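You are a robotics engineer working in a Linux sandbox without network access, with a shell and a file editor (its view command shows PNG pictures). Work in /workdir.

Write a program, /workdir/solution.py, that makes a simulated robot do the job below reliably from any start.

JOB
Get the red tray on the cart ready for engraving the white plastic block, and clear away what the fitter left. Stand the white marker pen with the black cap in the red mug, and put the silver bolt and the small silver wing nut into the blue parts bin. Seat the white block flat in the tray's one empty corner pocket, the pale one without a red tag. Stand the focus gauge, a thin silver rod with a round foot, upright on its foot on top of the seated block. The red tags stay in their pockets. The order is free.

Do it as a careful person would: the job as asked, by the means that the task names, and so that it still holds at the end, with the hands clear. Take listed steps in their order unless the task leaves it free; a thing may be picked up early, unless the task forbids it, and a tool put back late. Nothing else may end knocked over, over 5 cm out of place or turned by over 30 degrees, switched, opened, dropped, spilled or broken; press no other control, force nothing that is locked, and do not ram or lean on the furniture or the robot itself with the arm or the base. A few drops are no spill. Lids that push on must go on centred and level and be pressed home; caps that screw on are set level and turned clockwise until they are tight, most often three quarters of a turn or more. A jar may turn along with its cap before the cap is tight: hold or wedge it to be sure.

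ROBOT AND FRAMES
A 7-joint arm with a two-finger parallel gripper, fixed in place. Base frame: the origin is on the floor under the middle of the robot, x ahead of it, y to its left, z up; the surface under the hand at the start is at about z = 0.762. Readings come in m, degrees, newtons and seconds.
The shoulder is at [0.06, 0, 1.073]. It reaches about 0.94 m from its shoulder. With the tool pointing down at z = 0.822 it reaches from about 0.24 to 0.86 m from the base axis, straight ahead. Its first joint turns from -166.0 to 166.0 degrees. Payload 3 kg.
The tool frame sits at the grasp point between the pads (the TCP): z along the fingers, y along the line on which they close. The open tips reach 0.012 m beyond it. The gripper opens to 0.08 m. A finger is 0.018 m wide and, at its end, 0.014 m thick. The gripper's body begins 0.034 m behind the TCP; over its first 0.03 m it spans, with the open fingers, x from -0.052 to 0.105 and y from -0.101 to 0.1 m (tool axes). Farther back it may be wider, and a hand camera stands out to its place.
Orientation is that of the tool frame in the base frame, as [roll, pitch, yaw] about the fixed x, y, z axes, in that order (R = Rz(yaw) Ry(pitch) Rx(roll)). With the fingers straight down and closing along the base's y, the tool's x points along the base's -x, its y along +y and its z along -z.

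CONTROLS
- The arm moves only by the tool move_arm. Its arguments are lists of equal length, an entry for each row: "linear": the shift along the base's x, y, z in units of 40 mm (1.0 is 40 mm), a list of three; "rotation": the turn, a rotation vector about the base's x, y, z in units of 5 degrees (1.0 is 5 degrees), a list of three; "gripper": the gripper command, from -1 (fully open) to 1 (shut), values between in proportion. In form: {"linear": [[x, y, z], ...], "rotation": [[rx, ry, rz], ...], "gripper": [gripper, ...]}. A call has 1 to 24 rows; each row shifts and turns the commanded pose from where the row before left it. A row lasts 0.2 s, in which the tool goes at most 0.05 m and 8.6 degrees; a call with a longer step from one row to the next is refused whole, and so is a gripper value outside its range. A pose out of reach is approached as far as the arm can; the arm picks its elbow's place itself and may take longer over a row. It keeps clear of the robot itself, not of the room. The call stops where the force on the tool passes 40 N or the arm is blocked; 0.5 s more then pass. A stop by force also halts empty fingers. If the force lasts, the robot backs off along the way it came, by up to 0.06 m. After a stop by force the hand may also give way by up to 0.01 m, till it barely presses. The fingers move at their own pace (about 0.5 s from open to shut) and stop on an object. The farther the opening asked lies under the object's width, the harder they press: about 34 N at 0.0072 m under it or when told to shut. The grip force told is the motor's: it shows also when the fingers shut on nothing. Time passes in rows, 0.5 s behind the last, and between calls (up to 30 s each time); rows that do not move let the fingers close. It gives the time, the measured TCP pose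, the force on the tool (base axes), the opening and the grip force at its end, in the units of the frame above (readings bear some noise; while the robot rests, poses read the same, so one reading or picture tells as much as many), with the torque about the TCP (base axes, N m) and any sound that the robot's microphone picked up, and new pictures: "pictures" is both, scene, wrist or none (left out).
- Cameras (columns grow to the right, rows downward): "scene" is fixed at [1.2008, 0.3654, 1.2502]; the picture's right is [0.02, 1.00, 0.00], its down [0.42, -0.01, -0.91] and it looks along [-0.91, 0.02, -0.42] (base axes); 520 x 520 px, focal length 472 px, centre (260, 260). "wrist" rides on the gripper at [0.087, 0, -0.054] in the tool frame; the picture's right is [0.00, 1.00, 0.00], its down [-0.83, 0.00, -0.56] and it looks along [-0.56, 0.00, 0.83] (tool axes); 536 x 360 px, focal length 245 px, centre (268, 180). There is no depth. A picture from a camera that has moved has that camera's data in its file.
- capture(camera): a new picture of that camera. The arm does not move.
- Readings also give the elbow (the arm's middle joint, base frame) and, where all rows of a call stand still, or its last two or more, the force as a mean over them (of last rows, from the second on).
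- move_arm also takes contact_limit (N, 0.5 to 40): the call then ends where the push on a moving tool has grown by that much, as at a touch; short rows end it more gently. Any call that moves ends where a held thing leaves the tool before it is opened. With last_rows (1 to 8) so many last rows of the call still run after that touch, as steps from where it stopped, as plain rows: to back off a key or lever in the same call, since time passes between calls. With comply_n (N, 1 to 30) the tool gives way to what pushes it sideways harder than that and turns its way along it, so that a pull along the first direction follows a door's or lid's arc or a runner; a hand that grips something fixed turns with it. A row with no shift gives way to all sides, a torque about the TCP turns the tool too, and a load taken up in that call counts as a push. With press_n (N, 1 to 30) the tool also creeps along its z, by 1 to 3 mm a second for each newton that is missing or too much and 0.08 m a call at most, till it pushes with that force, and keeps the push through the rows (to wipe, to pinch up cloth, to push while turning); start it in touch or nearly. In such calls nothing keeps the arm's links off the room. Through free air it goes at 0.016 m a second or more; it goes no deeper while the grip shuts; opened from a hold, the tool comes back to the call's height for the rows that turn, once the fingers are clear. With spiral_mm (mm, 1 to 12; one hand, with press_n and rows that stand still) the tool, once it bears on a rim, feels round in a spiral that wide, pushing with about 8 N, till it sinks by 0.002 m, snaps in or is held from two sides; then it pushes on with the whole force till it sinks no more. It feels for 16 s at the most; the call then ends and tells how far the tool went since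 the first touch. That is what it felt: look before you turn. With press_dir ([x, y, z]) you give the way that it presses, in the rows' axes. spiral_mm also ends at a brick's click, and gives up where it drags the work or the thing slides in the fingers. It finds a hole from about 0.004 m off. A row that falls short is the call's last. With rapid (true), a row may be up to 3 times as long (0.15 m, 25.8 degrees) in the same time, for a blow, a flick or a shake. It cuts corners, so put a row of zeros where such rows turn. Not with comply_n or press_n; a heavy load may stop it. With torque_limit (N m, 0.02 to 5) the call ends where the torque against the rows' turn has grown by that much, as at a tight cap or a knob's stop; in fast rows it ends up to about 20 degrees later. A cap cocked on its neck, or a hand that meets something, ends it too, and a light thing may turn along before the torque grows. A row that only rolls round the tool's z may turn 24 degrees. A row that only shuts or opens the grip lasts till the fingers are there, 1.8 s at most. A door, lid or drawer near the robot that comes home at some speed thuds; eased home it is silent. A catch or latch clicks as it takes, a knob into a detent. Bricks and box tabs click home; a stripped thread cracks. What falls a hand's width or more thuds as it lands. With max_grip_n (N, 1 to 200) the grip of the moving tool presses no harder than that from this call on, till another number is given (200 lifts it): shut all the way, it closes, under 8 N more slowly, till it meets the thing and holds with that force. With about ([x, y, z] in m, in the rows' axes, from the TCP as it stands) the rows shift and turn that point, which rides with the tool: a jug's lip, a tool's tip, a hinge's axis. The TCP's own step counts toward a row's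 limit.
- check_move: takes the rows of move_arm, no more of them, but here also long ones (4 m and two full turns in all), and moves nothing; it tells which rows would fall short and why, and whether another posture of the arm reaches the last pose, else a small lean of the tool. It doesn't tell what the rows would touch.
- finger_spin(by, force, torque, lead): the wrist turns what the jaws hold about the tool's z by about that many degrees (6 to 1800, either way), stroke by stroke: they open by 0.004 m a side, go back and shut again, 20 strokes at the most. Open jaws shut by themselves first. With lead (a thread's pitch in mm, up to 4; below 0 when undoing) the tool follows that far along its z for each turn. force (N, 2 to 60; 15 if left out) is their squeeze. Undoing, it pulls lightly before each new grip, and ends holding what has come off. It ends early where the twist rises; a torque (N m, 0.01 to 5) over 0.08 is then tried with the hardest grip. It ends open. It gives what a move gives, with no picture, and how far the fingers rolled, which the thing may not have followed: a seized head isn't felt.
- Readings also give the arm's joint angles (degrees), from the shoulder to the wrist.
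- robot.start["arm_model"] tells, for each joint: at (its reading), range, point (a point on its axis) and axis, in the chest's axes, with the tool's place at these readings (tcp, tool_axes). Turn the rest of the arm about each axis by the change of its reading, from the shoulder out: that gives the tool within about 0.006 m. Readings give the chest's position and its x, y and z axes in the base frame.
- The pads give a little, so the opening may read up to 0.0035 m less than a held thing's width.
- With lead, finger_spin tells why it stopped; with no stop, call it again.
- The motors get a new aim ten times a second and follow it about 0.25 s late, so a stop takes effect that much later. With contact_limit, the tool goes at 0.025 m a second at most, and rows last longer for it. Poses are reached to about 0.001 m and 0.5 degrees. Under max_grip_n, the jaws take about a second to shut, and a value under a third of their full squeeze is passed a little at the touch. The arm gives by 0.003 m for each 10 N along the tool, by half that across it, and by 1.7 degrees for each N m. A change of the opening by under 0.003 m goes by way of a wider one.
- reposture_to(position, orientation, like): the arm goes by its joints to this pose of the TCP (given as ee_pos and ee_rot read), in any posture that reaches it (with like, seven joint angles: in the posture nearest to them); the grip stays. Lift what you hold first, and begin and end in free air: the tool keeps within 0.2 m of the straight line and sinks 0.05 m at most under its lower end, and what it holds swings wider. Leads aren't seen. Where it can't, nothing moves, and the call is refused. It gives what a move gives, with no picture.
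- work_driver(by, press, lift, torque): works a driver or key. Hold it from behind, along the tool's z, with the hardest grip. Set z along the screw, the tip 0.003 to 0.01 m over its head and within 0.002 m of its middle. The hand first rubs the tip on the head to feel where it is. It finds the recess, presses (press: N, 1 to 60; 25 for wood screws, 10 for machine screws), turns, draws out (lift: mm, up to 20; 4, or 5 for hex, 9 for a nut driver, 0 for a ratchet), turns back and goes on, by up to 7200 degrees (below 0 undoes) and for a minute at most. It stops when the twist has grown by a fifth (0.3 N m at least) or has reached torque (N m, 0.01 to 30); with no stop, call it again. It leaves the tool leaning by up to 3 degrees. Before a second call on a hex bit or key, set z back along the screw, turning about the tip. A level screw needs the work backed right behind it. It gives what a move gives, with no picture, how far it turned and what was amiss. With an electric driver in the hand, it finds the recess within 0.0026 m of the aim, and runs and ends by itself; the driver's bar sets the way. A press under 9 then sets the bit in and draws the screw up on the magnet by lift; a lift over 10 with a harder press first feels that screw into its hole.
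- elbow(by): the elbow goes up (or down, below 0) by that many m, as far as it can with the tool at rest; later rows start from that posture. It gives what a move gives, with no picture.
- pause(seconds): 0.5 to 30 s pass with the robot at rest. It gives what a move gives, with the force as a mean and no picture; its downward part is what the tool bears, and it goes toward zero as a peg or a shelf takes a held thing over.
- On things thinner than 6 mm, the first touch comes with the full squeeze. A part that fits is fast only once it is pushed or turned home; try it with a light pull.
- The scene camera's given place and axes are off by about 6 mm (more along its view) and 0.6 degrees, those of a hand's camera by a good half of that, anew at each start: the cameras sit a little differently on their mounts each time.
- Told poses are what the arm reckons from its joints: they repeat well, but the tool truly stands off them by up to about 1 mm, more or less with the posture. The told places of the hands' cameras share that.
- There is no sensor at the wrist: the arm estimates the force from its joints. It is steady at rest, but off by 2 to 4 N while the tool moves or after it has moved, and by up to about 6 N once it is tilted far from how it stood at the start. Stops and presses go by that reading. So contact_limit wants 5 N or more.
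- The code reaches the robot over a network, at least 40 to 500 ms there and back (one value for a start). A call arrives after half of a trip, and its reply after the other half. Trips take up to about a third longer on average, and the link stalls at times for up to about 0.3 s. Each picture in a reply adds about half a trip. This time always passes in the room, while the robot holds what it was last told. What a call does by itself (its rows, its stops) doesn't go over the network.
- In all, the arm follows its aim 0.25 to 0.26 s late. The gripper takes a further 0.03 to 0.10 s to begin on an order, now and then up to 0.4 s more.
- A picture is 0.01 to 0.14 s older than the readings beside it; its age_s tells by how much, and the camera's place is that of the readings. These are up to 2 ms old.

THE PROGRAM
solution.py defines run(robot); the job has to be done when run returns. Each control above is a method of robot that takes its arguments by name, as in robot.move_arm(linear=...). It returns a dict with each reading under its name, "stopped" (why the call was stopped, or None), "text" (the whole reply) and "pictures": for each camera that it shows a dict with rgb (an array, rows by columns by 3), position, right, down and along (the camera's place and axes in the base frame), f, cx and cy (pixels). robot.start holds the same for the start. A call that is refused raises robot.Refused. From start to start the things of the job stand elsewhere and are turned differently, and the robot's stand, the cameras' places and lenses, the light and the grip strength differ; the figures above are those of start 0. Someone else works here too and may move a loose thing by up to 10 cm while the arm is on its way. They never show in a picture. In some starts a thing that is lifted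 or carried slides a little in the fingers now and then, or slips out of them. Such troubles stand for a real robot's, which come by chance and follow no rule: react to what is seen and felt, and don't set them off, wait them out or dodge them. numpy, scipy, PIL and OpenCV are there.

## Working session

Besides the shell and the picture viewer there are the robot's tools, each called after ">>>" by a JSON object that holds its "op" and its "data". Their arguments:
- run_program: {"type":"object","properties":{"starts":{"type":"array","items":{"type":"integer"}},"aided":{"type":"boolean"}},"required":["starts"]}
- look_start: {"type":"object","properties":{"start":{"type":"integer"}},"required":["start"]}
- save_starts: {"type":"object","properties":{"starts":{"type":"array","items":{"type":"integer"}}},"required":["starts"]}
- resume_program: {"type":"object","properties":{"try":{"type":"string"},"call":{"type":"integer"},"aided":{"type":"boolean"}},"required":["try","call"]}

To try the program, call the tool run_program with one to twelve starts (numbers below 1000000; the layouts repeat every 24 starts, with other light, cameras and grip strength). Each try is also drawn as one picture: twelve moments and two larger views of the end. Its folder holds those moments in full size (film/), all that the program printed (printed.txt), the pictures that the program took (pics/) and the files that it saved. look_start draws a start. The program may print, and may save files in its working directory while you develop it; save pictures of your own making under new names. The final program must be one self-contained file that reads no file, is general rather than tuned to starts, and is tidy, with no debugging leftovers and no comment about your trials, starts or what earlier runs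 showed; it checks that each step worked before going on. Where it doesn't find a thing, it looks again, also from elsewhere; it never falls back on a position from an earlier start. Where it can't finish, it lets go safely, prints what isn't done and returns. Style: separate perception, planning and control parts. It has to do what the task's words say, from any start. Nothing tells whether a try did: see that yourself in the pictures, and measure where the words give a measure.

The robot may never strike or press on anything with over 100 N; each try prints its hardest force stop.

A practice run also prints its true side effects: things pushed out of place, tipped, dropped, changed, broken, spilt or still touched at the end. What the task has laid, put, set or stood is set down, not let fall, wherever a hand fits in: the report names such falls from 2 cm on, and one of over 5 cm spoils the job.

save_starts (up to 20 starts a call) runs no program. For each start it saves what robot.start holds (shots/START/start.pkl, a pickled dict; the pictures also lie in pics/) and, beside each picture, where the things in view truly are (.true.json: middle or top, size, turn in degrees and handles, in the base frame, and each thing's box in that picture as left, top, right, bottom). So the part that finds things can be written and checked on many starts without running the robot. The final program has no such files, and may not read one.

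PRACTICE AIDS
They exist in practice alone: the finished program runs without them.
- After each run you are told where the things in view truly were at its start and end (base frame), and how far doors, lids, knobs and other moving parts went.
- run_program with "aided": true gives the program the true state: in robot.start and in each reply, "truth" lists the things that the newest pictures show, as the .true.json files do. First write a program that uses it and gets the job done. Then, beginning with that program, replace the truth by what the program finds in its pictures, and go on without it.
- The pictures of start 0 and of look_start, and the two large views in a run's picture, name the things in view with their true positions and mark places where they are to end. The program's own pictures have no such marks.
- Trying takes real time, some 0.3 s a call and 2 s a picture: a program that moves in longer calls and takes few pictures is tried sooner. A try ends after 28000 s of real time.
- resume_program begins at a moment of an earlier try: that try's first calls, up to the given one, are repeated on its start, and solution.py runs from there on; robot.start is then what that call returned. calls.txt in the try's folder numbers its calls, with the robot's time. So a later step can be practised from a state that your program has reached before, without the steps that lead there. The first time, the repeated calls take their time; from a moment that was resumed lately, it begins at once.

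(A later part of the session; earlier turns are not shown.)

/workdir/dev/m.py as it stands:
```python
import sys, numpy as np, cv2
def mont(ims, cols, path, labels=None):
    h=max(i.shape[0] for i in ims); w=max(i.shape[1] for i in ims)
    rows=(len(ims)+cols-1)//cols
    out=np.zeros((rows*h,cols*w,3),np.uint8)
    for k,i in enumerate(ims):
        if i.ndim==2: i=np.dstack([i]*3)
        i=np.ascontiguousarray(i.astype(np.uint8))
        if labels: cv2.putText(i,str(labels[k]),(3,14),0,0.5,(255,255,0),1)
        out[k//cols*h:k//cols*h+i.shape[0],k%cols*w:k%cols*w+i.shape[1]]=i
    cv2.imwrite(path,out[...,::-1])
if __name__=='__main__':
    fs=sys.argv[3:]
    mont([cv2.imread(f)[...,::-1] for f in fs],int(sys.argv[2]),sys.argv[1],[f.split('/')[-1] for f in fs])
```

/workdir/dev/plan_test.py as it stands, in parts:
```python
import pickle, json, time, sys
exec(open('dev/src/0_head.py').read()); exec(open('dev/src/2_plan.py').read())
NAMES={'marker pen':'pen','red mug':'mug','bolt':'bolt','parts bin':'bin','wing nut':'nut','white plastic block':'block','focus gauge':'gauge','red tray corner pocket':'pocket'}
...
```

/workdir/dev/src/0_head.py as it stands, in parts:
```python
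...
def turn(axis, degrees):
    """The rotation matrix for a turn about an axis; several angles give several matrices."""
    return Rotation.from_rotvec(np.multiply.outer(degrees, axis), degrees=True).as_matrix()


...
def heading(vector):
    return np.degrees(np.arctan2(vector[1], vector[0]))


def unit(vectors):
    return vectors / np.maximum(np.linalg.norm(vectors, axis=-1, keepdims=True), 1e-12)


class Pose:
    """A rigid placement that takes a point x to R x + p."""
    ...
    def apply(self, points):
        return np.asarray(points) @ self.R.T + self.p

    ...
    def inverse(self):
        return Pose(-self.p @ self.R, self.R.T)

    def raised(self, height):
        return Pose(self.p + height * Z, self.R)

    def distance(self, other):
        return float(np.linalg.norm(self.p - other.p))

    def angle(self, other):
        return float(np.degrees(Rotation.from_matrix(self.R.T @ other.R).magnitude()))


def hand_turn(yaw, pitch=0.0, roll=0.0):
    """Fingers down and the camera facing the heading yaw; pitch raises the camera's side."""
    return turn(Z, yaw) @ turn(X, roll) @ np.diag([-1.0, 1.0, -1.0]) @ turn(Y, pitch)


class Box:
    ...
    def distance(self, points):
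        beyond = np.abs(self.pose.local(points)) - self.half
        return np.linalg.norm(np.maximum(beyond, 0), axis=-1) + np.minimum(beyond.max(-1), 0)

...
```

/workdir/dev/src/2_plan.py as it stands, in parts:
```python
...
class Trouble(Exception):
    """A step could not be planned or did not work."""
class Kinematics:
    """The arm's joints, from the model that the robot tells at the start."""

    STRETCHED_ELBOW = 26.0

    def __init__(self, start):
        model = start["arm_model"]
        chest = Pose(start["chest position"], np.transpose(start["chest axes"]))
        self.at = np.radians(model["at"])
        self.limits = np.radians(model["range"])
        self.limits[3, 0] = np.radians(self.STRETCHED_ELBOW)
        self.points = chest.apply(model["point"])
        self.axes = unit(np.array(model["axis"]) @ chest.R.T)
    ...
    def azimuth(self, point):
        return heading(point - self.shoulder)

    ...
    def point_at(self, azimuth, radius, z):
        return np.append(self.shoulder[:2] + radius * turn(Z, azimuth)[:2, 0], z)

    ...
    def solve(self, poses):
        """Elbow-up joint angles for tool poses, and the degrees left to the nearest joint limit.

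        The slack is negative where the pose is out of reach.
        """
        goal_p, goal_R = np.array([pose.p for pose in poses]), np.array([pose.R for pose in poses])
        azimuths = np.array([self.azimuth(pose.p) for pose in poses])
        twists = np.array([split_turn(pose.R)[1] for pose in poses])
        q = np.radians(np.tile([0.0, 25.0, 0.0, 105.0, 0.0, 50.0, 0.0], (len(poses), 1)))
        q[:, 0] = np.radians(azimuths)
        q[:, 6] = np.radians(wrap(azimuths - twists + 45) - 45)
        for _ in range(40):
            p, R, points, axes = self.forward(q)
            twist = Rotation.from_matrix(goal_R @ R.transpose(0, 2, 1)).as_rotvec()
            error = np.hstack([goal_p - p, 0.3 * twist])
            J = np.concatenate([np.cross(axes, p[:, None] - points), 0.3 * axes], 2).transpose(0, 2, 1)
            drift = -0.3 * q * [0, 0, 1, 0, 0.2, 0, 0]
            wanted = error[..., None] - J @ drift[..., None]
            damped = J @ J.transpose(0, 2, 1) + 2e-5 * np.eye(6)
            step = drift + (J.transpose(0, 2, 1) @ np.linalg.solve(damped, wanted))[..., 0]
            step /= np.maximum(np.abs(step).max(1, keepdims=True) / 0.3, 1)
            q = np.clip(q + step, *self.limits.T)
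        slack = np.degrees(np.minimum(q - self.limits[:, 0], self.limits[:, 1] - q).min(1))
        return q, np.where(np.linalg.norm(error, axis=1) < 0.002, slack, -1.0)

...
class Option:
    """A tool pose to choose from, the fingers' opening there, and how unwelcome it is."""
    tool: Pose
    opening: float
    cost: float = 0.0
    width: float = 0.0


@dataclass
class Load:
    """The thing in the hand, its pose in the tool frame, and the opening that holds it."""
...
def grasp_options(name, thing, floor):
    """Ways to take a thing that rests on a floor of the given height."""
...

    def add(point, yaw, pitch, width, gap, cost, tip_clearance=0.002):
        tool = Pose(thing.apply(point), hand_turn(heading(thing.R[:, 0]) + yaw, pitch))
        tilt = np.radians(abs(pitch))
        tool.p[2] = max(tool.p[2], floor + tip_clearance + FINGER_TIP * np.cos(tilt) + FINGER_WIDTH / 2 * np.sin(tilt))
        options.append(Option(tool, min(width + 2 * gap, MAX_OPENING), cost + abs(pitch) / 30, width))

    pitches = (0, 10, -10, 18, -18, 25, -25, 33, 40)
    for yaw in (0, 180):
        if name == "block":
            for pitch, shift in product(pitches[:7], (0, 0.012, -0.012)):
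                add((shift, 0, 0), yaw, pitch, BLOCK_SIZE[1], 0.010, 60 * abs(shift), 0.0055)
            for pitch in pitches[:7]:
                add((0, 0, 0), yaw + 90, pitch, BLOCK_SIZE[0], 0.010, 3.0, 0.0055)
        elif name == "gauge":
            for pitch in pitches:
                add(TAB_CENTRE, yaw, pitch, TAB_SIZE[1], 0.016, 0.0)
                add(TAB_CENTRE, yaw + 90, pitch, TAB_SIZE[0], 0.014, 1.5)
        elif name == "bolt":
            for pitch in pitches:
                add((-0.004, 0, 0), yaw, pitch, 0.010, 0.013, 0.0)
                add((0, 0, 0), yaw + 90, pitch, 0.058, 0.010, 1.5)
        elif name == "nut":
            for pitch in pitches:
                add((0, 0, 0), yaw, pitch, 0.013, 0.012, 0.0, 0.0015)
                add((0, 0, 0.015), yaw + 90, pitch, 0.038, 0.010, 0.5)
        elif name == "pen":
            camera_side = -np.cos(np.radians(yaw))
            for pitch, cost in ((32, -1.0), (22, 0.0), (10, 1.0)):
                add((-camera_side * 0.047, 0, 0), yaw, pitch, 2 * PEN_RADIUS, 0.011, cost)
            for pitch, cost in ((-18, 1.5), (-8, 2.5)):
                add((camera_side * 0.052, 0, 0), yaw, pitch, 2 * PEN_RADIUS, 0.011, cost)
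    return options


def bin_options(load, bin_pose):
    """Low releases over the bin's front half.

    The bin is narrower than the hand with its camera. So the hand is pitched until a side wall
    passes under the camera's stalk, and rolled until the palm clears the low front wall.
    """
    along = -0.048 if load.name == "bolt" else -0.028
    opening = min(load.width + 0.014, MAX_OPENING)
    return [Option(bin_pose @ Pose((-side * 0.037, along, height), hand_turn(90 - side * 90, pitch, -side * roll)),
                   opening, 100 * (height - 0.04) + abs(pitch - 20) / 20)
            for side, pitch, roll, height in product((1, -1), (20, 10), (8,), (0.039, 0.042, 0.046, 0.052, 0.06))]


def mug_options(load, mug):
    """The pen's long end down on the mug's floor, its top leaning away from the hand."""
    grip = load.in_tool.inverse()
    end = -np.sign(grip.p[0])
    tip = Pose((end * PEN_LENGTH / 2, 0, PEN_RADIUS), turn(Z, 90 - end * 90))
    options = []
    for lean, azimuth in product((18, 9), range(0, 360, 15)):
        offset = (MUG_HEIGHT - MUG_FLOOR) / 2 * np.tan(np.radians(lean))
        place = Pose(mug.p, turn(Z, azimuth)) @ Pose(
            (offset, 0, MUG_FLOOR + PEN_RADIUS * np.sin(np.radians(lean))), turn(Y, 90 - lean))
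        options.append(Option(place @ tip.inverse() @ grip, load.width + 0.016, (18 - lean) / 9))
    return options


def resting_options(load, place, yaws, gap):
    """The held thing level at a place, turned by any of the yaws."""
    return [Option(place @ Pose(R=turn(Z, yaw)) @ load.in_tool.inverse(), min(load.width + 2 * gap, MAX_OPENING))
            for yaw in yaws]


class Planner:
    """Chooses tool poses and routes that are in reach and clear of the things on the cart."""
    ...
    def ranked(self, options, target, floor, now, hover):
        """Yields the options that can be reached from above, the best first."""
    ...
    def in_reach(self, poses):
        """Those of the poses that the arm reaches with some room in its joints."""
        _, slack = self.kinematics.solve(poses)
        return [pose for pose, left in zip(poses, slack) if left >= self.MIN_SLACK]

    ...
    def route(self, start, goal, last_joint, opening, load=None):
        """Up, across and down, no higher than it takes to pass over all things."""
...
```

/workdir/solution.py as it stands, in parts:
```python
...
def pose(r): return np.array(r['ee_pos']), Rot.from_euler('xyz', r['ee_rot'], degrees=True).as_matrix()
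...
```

```bash
cd /workdir/dev/src; df -h /workdir | tail -1; python3 - <<'E'
s=open('2_plan.py').read()
s=s.replace('''        slack = np.degrees(np.minimum(q - self.limits[:, 0], self.limits[:, 1] - q).min(1))
''','''        room = np.degrees(np.minimum(q - self.limits[:, 0], self.limits[:, 1] - q))
        slack = (room * self.ROOM_WEIGHTS).min(1)
''').replace('''    STRETCHED_ELBOW = 26.0
''','''    STRETCHED_ELBOW = 28.0
    ROOM_WEIGHTS = (1, 1, 1, 2.5, 1, 1, 0.8)
''')
s=s.replace('''    def add(point, yaw, pitch, width, gap, cost, tip_clearance=0.002):
        tool = Pose(thing.apply(point), hand_turn(heading(thing.R[:, 0]) + yaw, pitch))
''','''    def add(point, yaw, pitch, width, gap, cost, tip_clearance=0.002, skew=0.0):
        tool = Pose(thing.apply(point), hand_turn(heading(thing.R[:, 0]) + yaw + skew, pitch))
''').replace('''cost + abs(pitch) / 30, width))''','''cost + abs(pitch) / 30, width, skew))''')
s=s.replace('''            for pitch in pitches:
                add(TAB_CENTRE, yaw, pitch, TAB_SIZE[1], 0.016, 0.0)
''','''            for pitch, skew in product(pitches, (0, 20, -20, 40, -40)):
                add(TAB_CENTRE, yaw, pitch, TAB_SIZE[1], 0.016, abs(skew) / 20, skew=skew)
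            for pitch in pitches:
''').replace('''    width: float = 0.0

''','''    width: float = 0.0
    skew: float = 0.0

''')
open('2_plan.py','w').write(s)
E
cat > 3_control.py <<'E'
# ======================================================================================
# Control
# ======================================================================================

class Lost(Trouble):
    """The thing in the hand has slipped out."""


class Arm:
    """Moves the tool and the fingers, and keeps the newest readings."""

    SHIFT_UNIT, TURN_UNIT, MAX_ROWS = 0.04, 5.0, 24
    FAST, CARRY, SLOW = 0.04, 0.03, 0.01
    TURN_STEP = 7.5
    TOUCH_FORCE = 6.0

    def __init__(self, robot):
        self.robot = robot
        self.command = -1.0
        self.load = None
        self._read(robot.start)

    def _read(self, reply):
        self.pose = Pose(reply["ee_pos"], Rotation.from_euler("xyz", reply["ee_rot"], degrees=True).as_matrix())
        self.joints = np.array(reply["joint angles"])
        self.opening = reply["opening"]
        if self.load and self.opening < self.load.width / 2:
            name, self.load = self.load.name, None
            raise Lost(f"the {name} slipped out of the fingers")
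        return reply

    def _rows(self, poses):
        steps = list(zip([self.pose] + poses, poses))
        return dict(
            linear=[((b.p - a.p) / self.SHIFT_UNIT).tolist() for a, b in steps],
            rotation=[(Rotation.from_matrix(b.R @ a.R.T).as_rotvec(degrees=True) / self.TURN_UNIT).tolist()
                      for a, b in steps],
            gripper=[self.command] * len(steps))

    def _paced(self, path, step):
        """One pose a row along the path, easing in and out."""
        path = [self.pose] + path
        marks = np.cumsum([0] + [max(a.distance(b) / step, a.angle(b) / self.TURN_STEP, 1e-6)
                                 for a, b in zip(path, path[1:])])
        strides = np.array([0.5] + [1.0] * int(marks[-1]) + [0.5])
        poses = []
        for at in np.interp(np.cumsum(strides) / strides.sum() * marks[-1], marks, range(len(path))):
            i = min(int(at), len(path) - 2)
            a, b = path[i:i + 2]
            twist = Rotation.from_matrix(b.R @ a.R.T).as_rotvec() * (at - i)
            poses.append(Pose(a.p + (b.p - a.p) * (at - i), Rotation.from_rotvec(twist).as_matrix() @ a.R))
        return poses

    def can_follow(self, path):
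        return "would fall short" not in self.robot.check_move(**self._rows(path))

    def follow(self, path, step=FAST, feel=False):
        """Goes along the poses. With feel it stops at a touch, and tells whether it did."""
        poses = self._paced(path, min(step, self.CARRY) if self.load else step)
        limit = dict(contact_limit=self.TOUCH_FORCE) if feel else {}
        for first in range(0, len(poses), self.MAX_ROWS):
            part = poses[first:first + self.MAX_ROWS]
            reply = self._read(self.robot.move_arm(**self._rows(part), **limit))
            if reply["stopped"] and feel:
                return True
            if reply["stopped"] or self.pose.distance(part[-1]) > 0.008 or self.pose.angle(part[-1]) > 4:
                raise Trouble(f"the arm did not get there ({reply['stopped'] or 'out of reach'})")
        return False

    def reposture(self, pose, joints):
        """Goes by the joints, where no straight way leads to the pose."""
        try:
            self._read(self.robot.reposture_to(
                position=pose.p.tolist(), like=np.asarray(joints).tolist(),
                orientation=Rotation.from_matrix(pose.R).as_euler("xyz", degrees=True).tolist()))
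        except self.robot.Refused as refusal:
            raise Trouble(f"the arm cannot get there ({refusal})") from None

    def set_opening(self, opening):
        self.load = None
        self.command = float(np.clip(1 - 2 * opening / MAX_OPENING, -1, 1))
        self._read(self.robot.move_arm(**self._rows([self.pose])))

    def picture(self, camera):
        """A picture, taken once the arm has come to rest."""
        self._read(self.robot.pause(seconds=0.5))
        return self.robot.capture(camera=camera)["pictures"][camera]

E
cat > ../job_truth.py <<'E'
import pickle
NAMES={'marker pen':'pen','red mug':'mug','bolt':'bolt','parts bin':'bin','wing nut':'nut','white plastic block':'block','focus gauge':'gauge','red tray corner pocket':'pocket'}
def truth_things(lst):
    T={}
    for x in lst:
        n=NAMES.get(x['name'])
        if n is None: continue
        if n=='pocket': T[n]=Pose(x['top'],turn(Z,x['yaw'])); continue
        P=Pose((*x['centre'][:2],x['foot_top_z'][0]),turn(Z,x['yaw']))
        if n=='mug': P=P@Pose((-0.0195,0,0))
        T[n]=P
    return T
CAMERA_IN_TOOL=Pose((0.087,0,-0.054),np.column_stack([[0,1,0],[-0.826,0,-0.5635],[-0.5635,0,0.826]]))
def viewpoint(target,R,distance):
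    return Pose(target-R@CAMERA_IN_TOOL.apply((0,0,distance)),R)
class Job:
    def __init__(s,robot):
        s.robot=robot; s.arm=Arm(robot); s.kin=Kinematics(robot.start); s.things=truth_things(robot.start['truth']); s.plan=Planner(s.kin,s.things); s.log=[]
        for c in('scene','wrist'): s.record('start',c,robot.start['pictures'][c],robot.start['truth'])
        s.done=set()
    def record(s,tag,cam,pic,truth):
        l=s.arm.load
        s.log.append(dict(tag=tag,camera=cam,picture=pic,truth=truth,tool=(s.arm.pose.p,s.arm.pose.R),opening=s.arm.opening,load=l and (l.name,l.in_tool.p,l.in_tool.R,l.width)))
    def look(s,tag,cam='wrist'):
        r0=s.arm._read(s.robot.pause(seconds=0.5)); r=s.robot.capture(camera=cam)
        s.record(tag,cam,r['pictures'][cam],r['truth'])
        for n,P in truth_things(r['truth']).items():
            raw=[x for x in r['truth'] if NAMES.get(x['name'])==n][0]
            if s.arm.load and n==s.arm.load.name:
                e=(s.arm.pose@s.arm.load.in_tool); mid=e.apply((0,0,{'pen':.009,'bolt':.0085,'nut':.0095,'block':.0075,'gauge':.036}[n]))
                print('   inhand',tag,np.round((np.array(raw['centre'])-mid)@s.arm.pose.R*1000),raw['tilt'],round(np.degrees(np.arccos(min(1,e.R[2,2])))),s.arm.opening); continue
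            if n in s.done: continue
            if n in s.things and P.distance(s.things[n])>0.004: print('   MOVED',n,tag,r0['clock'],s.things[n].p.round(3),round(heading(s.things[n].R[:,0])),raw['centre'],raw['yaw'],raw['tilt'],raw['size'])
            s.things[n]=P
    def travel(s,goal):
        a=s.arm; path=s.plan.route(a.pose,goal,a.joints[6],a.opening,a.load)
        if a.can_follow(path): a.follow(path)
        else:
            print('   REPOSTURE',s.robot.check_move(**a._rows(path))['text'],a.joints)
            z=max(p.p[2] for p in path)+0.06
            a.follow([a.pose.raised(z-a.pose.p[2])]); g=goal.raised(z-goal.p[2]); a.reposture(g,np.degrees(s.kin.solve([g])[0][0])); a.follow([goal])
    def survey(s):
        tray=s.things['pocket']@Pose((-0.124,0.094,0)); az=s.kin.azimuth(tray.p)
        side=1 if s.kin.azimuth(s.arm.pose.p)>az else -1
        for d in(42,0,-42):
            s.travel(viewpoint(s.kin.point_at(az+side*d,0.5,CART_Z),hand_turn(az+side*d,25),0.43)); s.look('survey')
        aim=(tray.p+s.things['pocket'].p)/2
        for d in(-80,0,85,170):
            c=[viewpoint(aim-b*unit(aim*[1,1,0]),hand_turn(az+d,p),0.28) for b in(0,.04,.08) for p in(0,15,-10)]
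            s.travel(s.plan.in_reach(c)[0]); s.look('calib')
    def places(s,load):
        T=s.things
        return {'pen':lambda:mug_options(load,T['mug']),'block':lambda:resting_options(load,T['pocket'],(0,180),0.006),'gauge':lambda:resting_options(load,T['block'].raised(.015),range(0,360,30),0.012)}.get(load.name,lambda:bin_options(load,T['bin']))()
    def choose(s,n):
        T=s.things; th=T[n]
        for g in s.plan.ranked(grasp_options(n,th,th.p[2]),n,th.p[2],s.arm.pose,0.12):
            load=Load(n,Pose(g.tool.p,turn(Z,-g.skew)@g.tool.R).inverse()@th,g.width)
            T.pop(n); p=next(s.plan.ranked(s.places(load),n,0.769,g.tool,0.15),None); T[n]=th
            if p: return g,load
        raise Trouble('no grasp '+n)
    def pick(s,n):
        a=s.arm
        for k in range(5):
            g,load=s.choose(n); before=s.things[n]
            a.set_opening(g.opening)
            s.travel(g.tool.raised(0.14)); s.look('high '+n)
            if s.things[n].distance(before)>0.004: continue
            a.follow([g.tool.raised(0.05)]); s.look('low '+n)
            if s.things[n].distance(before)>0.004: continue
            a.follow([g.tool.raised(0.03)]); t=a.follow([g.tool],a.SLOW,feel=True)
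            a.set_opening(0); print(n,'grip',a.opening,g.width,t,a.joints,round(a.pose.distance(g.tool),4))
            if abs(a.opening-g.width)<0.006:
                load.in_tool=a.pose.inverse()@g.tool@load.in_tool; load.width=a.opening; a.load=load; s.things.pop(n)
                a.follow([a.pose.raised(0.05)],0.02); s.look('lifted '+n); return
            a.set_opening(g.opening); a.follow([a.pose.raised(0.1)]); s.look('missed')
        raise Trouble('no pick')
    def place(s,n):
        a=s.arm; tgt={'pen':'mug','block':'pocket','gauge':'block'}.get(n,'bin'); hov={'mug':0.125,'bin':0.17,'pocket':0.06,'block':0.05}[tgt]
        for k in range(4):
            p=next(s.plan.ranked(s.places(a.load),n,0.769,a.pose,hov),None); before=s.things[tgt]
            if p is None: raise Trouble('no place')
            h=p.tool.raised(hov)
            if n=='pen': h=Pose(h.p-0.06*unit(h.R[:,2]*[1,1,0]),h.R)
            s.travel(h); s.look('over '+n)
            if s.things[tgt].distance(before)<0.004: break
        a.follow([p.tool.raised(hov),p.tool.raised(0.02 if tgt!='bin' else 0.05)],0.02); s.look('near '+n)
        t=a.follow([p.tool.raised(-0.004 if tgt!='bin' else 0)],0.004 if tgt!='bin' else a.SLOW,feel=True)
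        print(n,'placed',t,(a.pose.p-p.tool.p).round(4),a.joints); load=a.load
        s.done.add(n); 
        if tgt in('pocket','block'): s.things[n]=p.tool@load.in_tool; s.done.discard(n)
        a.set_opening(p.opening); a.follow([a.pose.raised(0.03),a.pose.raised(hov+.02)],0.02); s.look('after '+n)
    def run(s):
        s.survey()
        for n in('bolt','nut','pen','block','gauge'):
            for k in range(3):
                try:
                    s.pick(n); s.place(n); break
                except Lost as e:
                    print('   LOST',e,s.arm.pose.p); s.arm.set_opening(0.06); s.look('lost','scene'); s.look('lost')
                    if n not in s.things: break
        s.look('end','scene')
def run(robot):
    j=Job(robot)
    try: j.run()
    except Trouble as e: print('TROUBLE',e)
    finally: pickle.dump(j.log,open('log.pkl','wb'))
E
cd /workdir; cat dev/src/{0_head,2_plan,3_control}.py dev/job_truth.py > solution.py
```

```text
/dev/vda        252G  1.5G   80G   2% /
```

>>> {"op": "run_program", "data": {"starts": [0,23], "aided": true}}

```text
start 0: the program ran to its end; ended at 277 s after 203 calls; force stops 0; side effects: wing nut was let fall 2 cm into its place; picture: runs/006_start0/film.png
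truly, at the start (base frame, m): marker pen middle [0.367, 0.562, 0.778], turned -45.0 degrees; red mug middle [0.016, 0.56, 0.811], turned 24.0 degrees; bolt middle [0.621, 0.566, 0.778], turned -45.0 degrees; parts bin middle [0.446, 0.1, 0.824], turned 33.0 degrees; wing nut middle [0.486, 0.705, 0.779], turned -45.0 degrees; white plastic block middle [0.361, 0.298, 0.769], turned 43.0 degrees; red tray corner pocket top [0.54, 0.445, 0.766], turned -42.0 degrees; focus gauge middle [0.213, 0.308, 0.798], turned -21.0 degrees; nut middle [0.455, 0.17, 0.77], turned 171.0 degrees; nut middle [0.431, 0.153, 0.77], turned 132.0 degrees; nut middle [0.405, 0.135, 0.77], turned 143.0 degrees; nut middle [0.421, 0.111, 0.77], turned 138.0 degrees; nut middle [0.382, 0.118, 0.77], turned 154.0 degrees; red tag blank middle [0.478, 0.499, 0.768], turned -42.0 degrees; nut middle [0.395, 0.092, 0.77], turned 171.0 degrees; red tag blank middle [0.576, 0.486, 0.768], turned -42.0 degrees
truly, at the end (base frame, m): parts bin middle [0.446, 0.1, 0.824], turned 33.0 degrees; white plastic block middle [0.541, 0.446, 0.773], turned 139.0 degrees; red tray corner pocket top [0.54, 0.445, 0.766], turned -41.0 degrees; focus gauge middle [0.54, 0.445, 0.817], turned -11.0 degrees; red tag blank middle [0.576, 0.486, 0.768], turned -41.0 degrees; red tag blank middle [0.478, 0.499, 0.768], turned -41.0 degrees; red tag blank middle [0.515, 0.541, 0.768], turned -41.0 degrees; red tag blank middle [0.627, 0.543, 0.768], turned -42.0 degrees; red tag blank middle [0.564, 0.598, 0.768], turned -42.0 degrees; red tray middle [0.509, 0.597, 0.765], turned -41.0 degrees; red tag blank middle [0.416, 0.554, 0.768], turned -41.0 degrees; red tag blank middle [0.453, 0.595, 0.768],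 turned -41.0 degrees; red tag blank middle [0.664, 0.585, 0.768], turned -41.0 degrees; red tag blank middle [0.602, 0.639, 0.768], turned -41.0 degrees; red tag blank middle [0.504, 0.653, 0.768], turned -41.0 degrees; red tag blank middle [0.354, 0.609, 0.768], turned -41.0 degrees
bolt grip 0.0086 0.01 False [ 38.1  75.7  18.2  40.2 -19.2  66.1 -84. ] 0.0008
   inhand lifted bolt [-0.  1. -0.] 1 0 0.0086
   LOST the bolt slipped out of the fingers [0.5111 0.1093 0.9441]
bolt grip 0.0568 0.058 True [   6.3   32.7   12.2  120.3  -12.    38.3 -175.8] 0.0055
   LOST the bolt slipped out of the fingers [0.5691 0.1738 0.8265]
bolt grip 0.0566 0.058 True [   4.7   32.8   13.7  120.4  -12.6   38.4 -172.5] 0.0055
   inhand lifted bolt [-0.  0. -6.] 60 0 0.0566
   inhand over bolt [ 0.  1. -6.] 91 31 0.0566
   inhand near bolt [-1.  1. -6.] 90 31 0.0563
   LOST the bolt slipped out of the fingers [0.4415 0.0393 0.8388]
nut grip 0.0365 0.038 False [ 50.3  74.9  19.7  44.8 -25.6  53.7  23.2] 0.0014
   inhand lifted nut [-0.  2.  0.] 0 0 0.0365
   inhand over nut [-1.  2. -3.] 31 31 0.0365
   inhand near nut [-1.  2. -2.] 31 31 0.0365
nut placed False [ 0.0005 -0.0002  0.    ] [  1.5  13.6  10.  147.9 -27.4  38.4   4.4]
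pen grip 0.0194 0.018 False [ 25.1  44.1  28.6 109.4  24.6  31.7  70.2] 0.0008
   inhand lifted pen [-0. -1. -0.] 1 0 0.0192
   inhand over pen [-1. -1. -1.] 73 73 0.0192
   inhand near pen [-1. -1. -0.] 72 72 0.0192
pen placed False [ 0.0006  0.0003 -0.0045] [  45.5   67.    70.2   89.4  -42.3  104.4 -144.1]
block grip 0.0714 0.072 False [ 15.   21.   22.9 148.4 -34.   14.5 116.8] 0.0006
   inhand lifted block [-0. -2. -0.] 0 0 0.0714
   inhand over block [-0.  0.  0.] 0 0 0.0714
   inhand near block [-1.  0.  0.] 0 0 0.0714
block placed True [0.0008 0.0006 0.0003] [ 14.7  48.2  30.7  99.7 -34.7  41.7  14.8]
gauge grip 0.0075 0.007 False [  0.8   3.7  60.  165.4 -13.4  13.2  94.8] 0.0003
   inhand lifted gauge [ 0. -1.  0.] 0 0 0.0075
   inhand over gauge [ 0.  0. -0.] 0 0 0.0075
   inhand near gauge [ 1. -0. -0.] 0 0 0.0075
gauge placed True [ 0.0003 -0.0003  0.    ] [  7.6  44.5  40.3 101.  -36.9  49.2  76.4]

start 23: the program ran to its end; ended at 200 s after 161 calls; force stops 0; side effects: none; picture: runs/006_start23/film.png
truly, at the start (base frame, m): marker pen middle [0.707, 0.188, 0.778], turned -90.0 degrees; red mug middle [0.453, 0.471, 0.811], turned -55.0 degrees; bolt middle [0.889, 0.011, 0.778], turned -90.0 degrees; parts bin middle [0.531, -0.344, 0.824], turned -40.0 degrees; wing nut middle [0.892, 0.205, 0.779], turned -90.0 degrees; white plastic block middle [0.454, 0.035, 0.769], turned -111.0 degrees; red tray corner pocket top [0.746, -0.017, 0.766], turned -87.0 degrees; focus gauge middle [0.522, -0.121, 0.798], turned 133.0 degrees
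truly, at the end (base frame, m): marker pen middle [0.441, 0.502, 0.834], turned -89.0 degrees; red mug middle [0.453, 0.471, 0.811], turned -55.0 degrees; parts bin middle [0.531, -0.344, 0.824], turned -40.0 degrees; white plastic block middle [0.747, -0.017, 0.773], turned -87.0 degrees; red tray corner pocket top [0.746, -0.017, 0.766], turned -86.0 degrees; focus gauge middle [0.746, -0.016, 0.817], turned 123.0 degrees; red tag blank middle [0.801, -0.014, 0.768], turned -86.0 degrees; red tag blank middle [0.741, 0.065, 0.768], turned -86.0 degrees; red tag blank middle [0.796, 0.068, 0.768], turned -86.0 degrees; red tag blank middle [0.878, -0.009, 0.768], turned -86.0 degrees; red tag blank middle [0.873, 0.073, 0.768], turned -86.0 degrees; red tray middle [0.832, 0.112, 0.765], turned -86.0 degrees; red tag blank middle [0.736, 0.147, 0.768], turned -86.0 degrees; red tag blank middle [0.791, 0.151, 0.768], turned -86.0 degrees; red tag blank middle [0.933, -0.006, 0.768], turned -86.0 degrees; red tag blank middle [0.928, 0.077, 0.768], turned -86.0 degrees
bolt grip 0.0563 0.058 False [  -9.9   77.6   25.7   41.2  -29.6   55.3 -170.6] 0.0007
   inhand lifted bolt [-0. -1.  0.] 0 0 0.0563
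   inhand over bolt [ 1. -0.  0.] 13 13 0.0563
   inhand near bolt [ 1.  0. -0.] 13 13 0.0563
bolt placed False [-0.0002 -0.0005 -0.0003] [ -47.4   32.3    2.7  120.6  -48.4    9.7 -140.1]
nut grip 0.0369 0.038 False [   2.7   76.8   23.7   47.4  -42.4   37.5 -147.1] 0.0006
   inhand lifted nut [-0.  1. -0.] 0 0 0.0369
   inhand over nut [ 0.  0. -0.] 10 10 0.0369
   inhand near nut [ 0.  0. -0.] 10 9 0.0369
nut placed False [0.0002 0.     0.0002] [ -46.3   34.2    3.5  119.1  -53.8   10.4 -133.5]
pen grip 0.016 0.018 False [ 13.2  58.1  19.6  73.7 -46.9  73.9 -40.6] 0.0006
   inhand lifted pen [1. 0. 0.] 2 0 0.016
   inhand over pen [-1.  1.  3.] 76 72 0.016
   inhand near pen [-1.  1.  4.] 77 72 0.016
pen placed True [-0.      0.0006 -0.0011] [ -5.3  42.6  53.9 128.5  -7.9  -1.5 -49.6]
block grip 0.0435 0.044 False [-43.7  23.2  37.6 150.8 -52.6  17.2 -26.1] 0.0009
   inhand lifted block [ 0. -0. -1.] 0 0 0.0435
   inhand over block [ 0.  1. -1.] 0 0 0.0435
   inhand near block [ 0.  1. -0.] 0 0 0.0435
block placed False [ 0.0007 -0.0002 -0.0003] [-34.4  57.1  40.   89.9 -44.3  50.1 -71. ]
gauge grip 0.0077 0.007 False [ -73.1   30.    52.9  137.1  -47.7   33.1 -114.5] 0.0009
   inhand lifted gauge [-0.  0.  0.] 0 0 0.0077
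   inhand over gauge [-0.  0.  0.] 0 0 0.0077
   inhand near gauge [-0.  0.  0.] 0 0 0.0077
gauge placed True [ 0.0007  0.0007 -0.0001] [ -37.4   52.5   44.5   90.6  -42.9   55.3 -101.6]
```

```bash
cd /workdir; cat > dev/lg.py <<'E'
import pickle,sys
sys.path.insert(0,'dev')
from m import mont
import numpy as np
L=pickle.load(open(sys.argv[1]+'/log.pkl','rb'))
if len(sys.argv)==2:
    for i,e in enumerate(L): print(i,e['tag'],e['camera'][0],end=' | ')
else:
    ids=[int(a) for a in sys.argv[2:]]
    mont([L[i]['picture']['rgb'][-360:] if L[i]['camera']=='scene' else L[i]['picture']['rgb'] for i in ids],3,'dev/a.png',[f"{i} {L[i]['tag']}" for i in ids])
E
python3 dev/lg.py runs/006_start0; python3 - <<'E'
import pickle
L=pickle.load(open('/workdir/runs/006_start0/log.pkl','rb'))
print()
for i,e in enumerate(L[10:30],10):
    print(i,e['tag'],[(t['centre'],t['yaw'],t['tilt'],t['foot_top_z']) for t in e['truth'] if t['name']=='bolt'])
E
python3 dev/lg.py runs/006_start0 2 3 4 12 13 14 15 16 19 20 21 22; grep -n -i -E "slip|left|thud" runs/006_start0/calls.txt | head
```

```text
0 start s | 1 start w | 2 survey w | 3 survey w | 4 survey w | 5 calib w | 6 calib w | 7 calib w | 8 calib w | 9 high bolt w | 10 low bolt w | 11 lifted bolt w | 12 lost s | 13 lost w | 14 high bolt w | 15 low bolt w | 16 lost s | 17 lost w | 18 high bolt w | 19 low bolt w | 20 lifted bolt w | 21 over bolt w | 22 near bolt w | 23 lost s | 24 lost w | 25 high nut w | 26 low nut w | 27 lifted nut w | 28 over nut w | 29 near nut w | 30 after nut w | 31 high pen w | 32 low pen w | 33 lifted pen w | 34 over pen w | 35 near pen w | 36 after pen w | 37 high block w | 38 low block w | 39 lifted block w | 40 over block w | 41 near block w | 42 after block w | 43 high gauge w | 44 low gauge w | 45 lifted gauge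 w | 46 over gauge w | 47 near gauge w | 48 after gauge w | 49 end s | 
10 low bolt [([0.621, 0.566, 0.778], -45.0, 0, [0.769, 0.787])]
11 lifted bolt [([0.62, 0.565, 0.828], -46.0, 1, [0.819, 0.837])]
12 lost [([0.569, 0.174, 0.769], -67.0, 60, [0.755, 0.784])]
13 lost [([0.569, 0.174, 0.769], -67.0, 60, [0.755, 0.784])]
14 high bolt [([0.569, 0.174, 0.769], -67.0, 60, [0.755, 0.784])]
15 low bolt [([0.569, 0.174, 0.769], -67.0, 60, [0.755, 0.784])]
16 lost [([0.568, 0.175, 0.769], -70.0, 60, [0.755, 0.784])]
17 lost [([0.568, 0.175, 0.769], -70.0, 60, [0.755, 0.784])]
18 high bolt [([0.568, 0.175, 0.769], -70.0, 60, [0.755, 0.784])]
19 low bolt [([0.568, 0.175, 0.769], -70.0, 60, [0.755, 0.784])]
20 lifted bolt [([0.568, 0.175, 0.819], -70.0, 60, [0.805, 0.834])]
21 over bolt [([0.437, 0.038, 0.979], 124.0, 91, [0.964, 0.994])]
22 near bolt [([0.439, 0.038, 0.859], 121.0, 90, [0.844, 0.874])]
23 lost [([0.432, 0.038, 0.774], 138.0, 60, [0.761, 0.788])]
24 lost []
25 high nut []
26 low nut []
27 lifted nut []
28 over nut [([0.432, 0.038, 0.774], 138.0, 60, [0.761, 0.788])]
29 near nut []
```

View /workdir/dev/a.png

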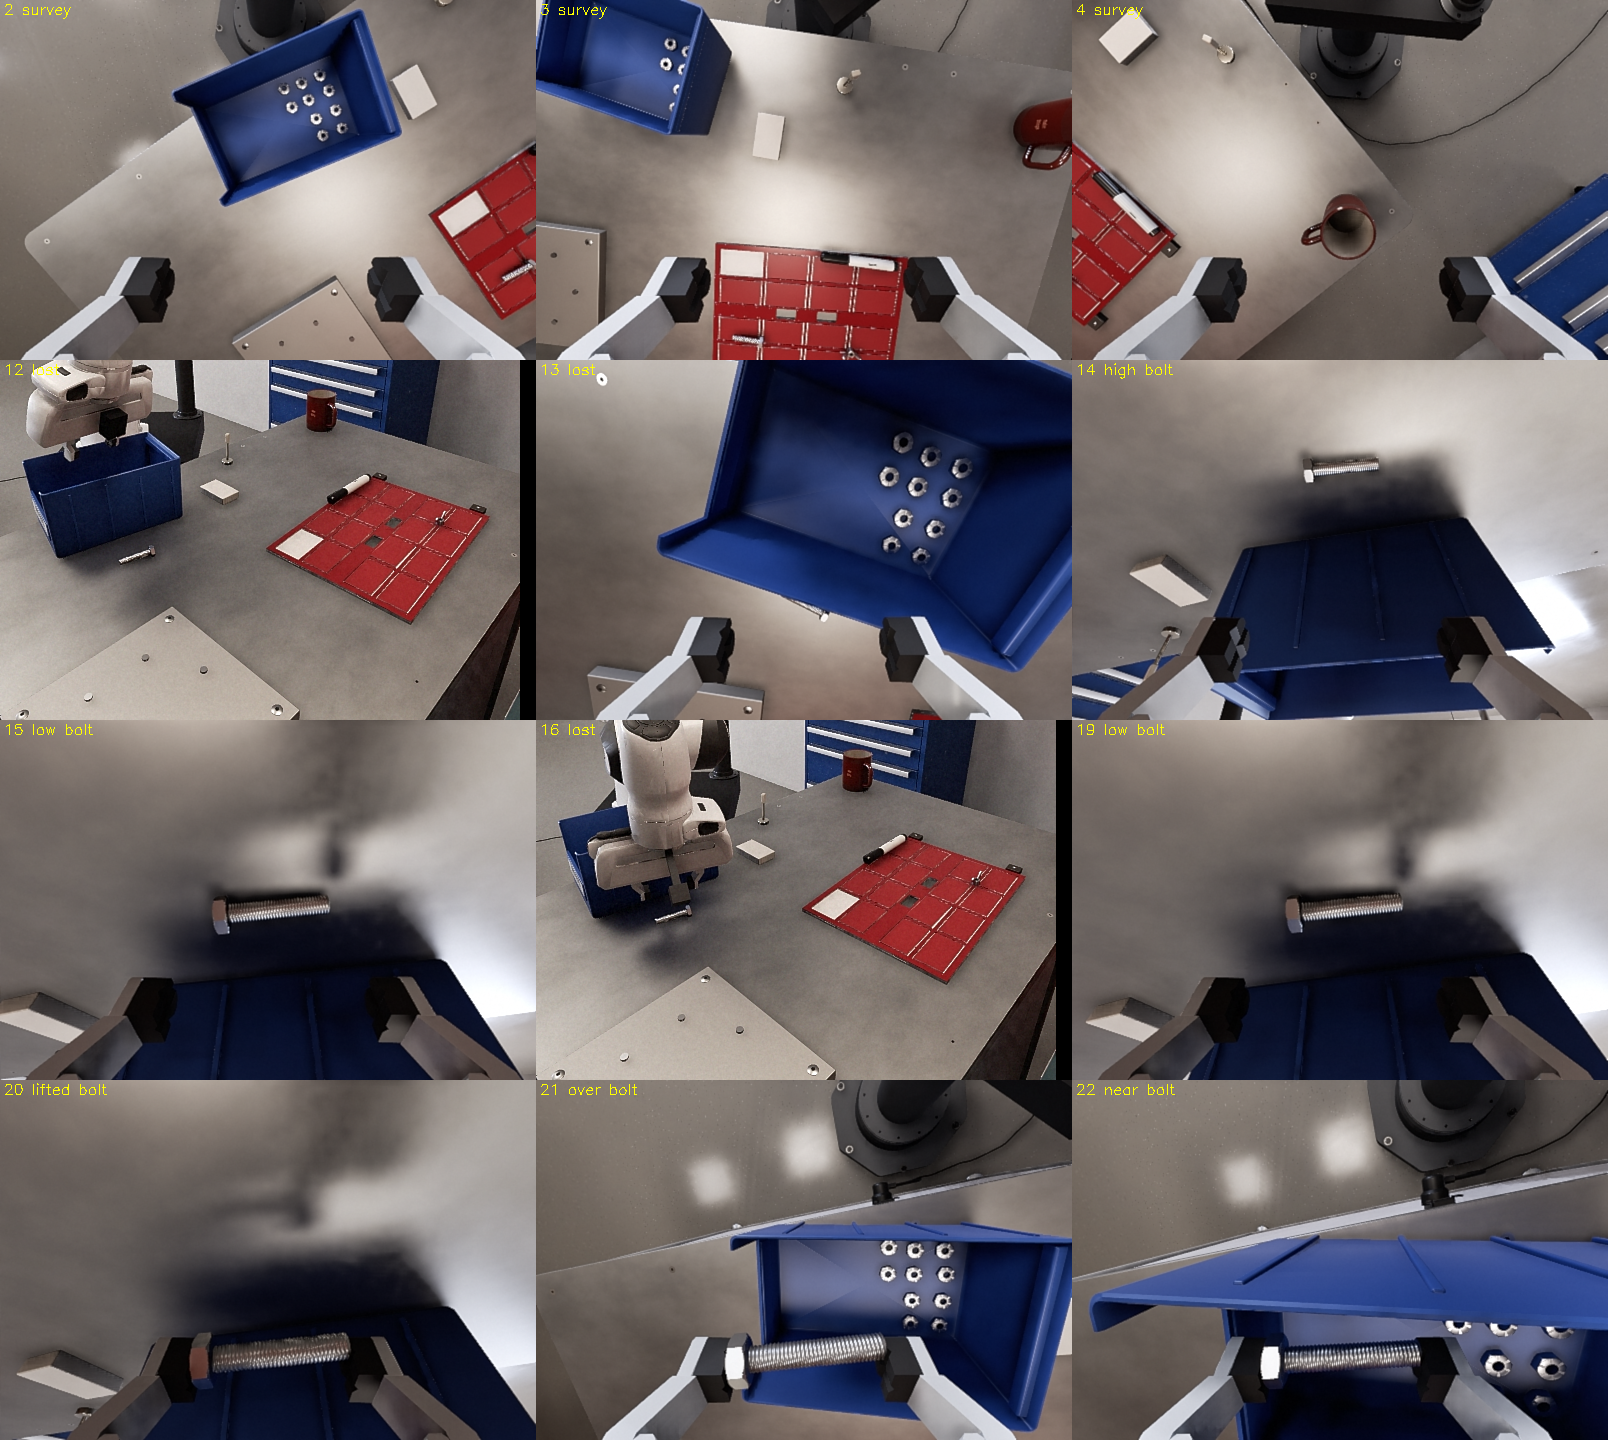

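```bash
cd /workdir; python3 - <<'E'
s=open('dev/src/2_plan.py').read()
s=s.replace('''    for yaw in (0, 180):
        if name == "block":''','''    for yaw, camera_side in ((0, -1), (180, 1)):
        if name == "block":''').replace('''            camera_side = -np.cos(np.radians(yaw))
''','')
s=s.replace('''add((-0.004, 0, 0), yaw, pitch, 0.010, 0.013, 0.0)''','''add((camera_side * 0.009 - 0.002, 0, 0), yaw, pitch, 0.010, 0.013, 0.0)''')
s=s.replace('''                add((0, 0, 0), yaw, pitch, 0.013, 0.012, 0.0, 0.0015)
                add((0, 0, 0.015), yaw + 90, pitch, 0.038, 0.010, 0.5)
''','''                add((0, 0, 0.021), yaw + 90, pitch, 0.038, 0.010, 0.0)
                add((0, 0, 0), yaw, pitch, 0.013, 0.012, 2.5, 0.0015)
''')
a=s.index('    along = -0.048'); b=s.index('def mug_options')
s=s[:a]+'''    wanted = -0.048 if load.name == "bolt" else -0.028
    opening = min(load.width + 0.012, MAX_OPENING)
    return [Option(bin_pose @ Pose((-side * 0.037, along, height), hand_turn(90 - side * 90, pitch, -side * 8)),
                   opening, 250 * (height - 0.039) + 30 * abs(along - wanted) + abs(pitch - 20) / 20)
            for side, pitch, along, height in product(
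                (1, -1), (20, 10), (-0.048, -0.038, -0.028), (0.039, 0.042, 0.046, 0.054))]


'''+s[b:]
open('dev/src/2_plan.py','w').write(s)
s=open('dev/src/3_control.py').read()
s=s.replace('''    def set_opening(''','''    def raise_elbow(self):
        """The elbow drifts sideways as the arm travels; the plans reckon with it up."""
        if abs(self.joints[2]) > 15:
            self._read(self.robot.elbow(by=0.2))

    def set_opening(''')
open('dev/src/3_control.py','w').write(s)
s=open('dev/job_truth.py').read()
s=s.replace('''        if n=='mug': P''','''        if n in('bolt','nut','pen','gauge') and x['tilt']>3: P.p[2]=0.769 if x['centre'][2]>0.7745 else 0.762
        if n=='mug': P''')
s=s.replace('''; a.follow([goal])
''','''; a.follow([goal])
        j=a.joints; a.raise_elbow()
        if abs(j[2])>15 and abs(a.joints[2])>10: print('   elbow',j,a.joints)
''')
s=s.replace("if s.arm.load and n==s.arm.load.name:","if s.arm.load and n==s.arm.load.name:").replace("print('   inhand',","\n                if np.linalg.norm(np.array(raw['centre'])-mid)>0.003 or abs(raw['tilt']-np.degrees(np.arccos(min(1,e.R[2,2]))))>3: print('   inhand',").replace("s.arm.opening); continue","s.arm.opening)\n                continue").replace("\n                print('   inhand'","\n                if np.linalg.norm(np.array(raw['centre'])-mid)>0.003: print('   inhand'")
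s=s.replace("print(n,'grip',a.opening,g.width,t,a.joints,round(a.pose.distance(g.tool),4))","print(n,'grip',a.opening,t or '',end='; ')").replace("print(n,'placed',t,(a.pose.p-p.tool.p).round(4),a.joints)","print('placed',t,(a.pose.p-p.tool.p).round(4)[2])")
s=s.replace("print('   LOST',e,s.arm.pose.p)","print('   LOST',e,s.arm.pose.p,s.log[-1]['tag'])")
open('dev/job_truth.py','w').write(s)
E
cat dev/src/{0_head,2_plan,3_control}.py dev/job_truth.py > solution.py; python3 -m py_compile solution.py
```

```text
(no output)
```

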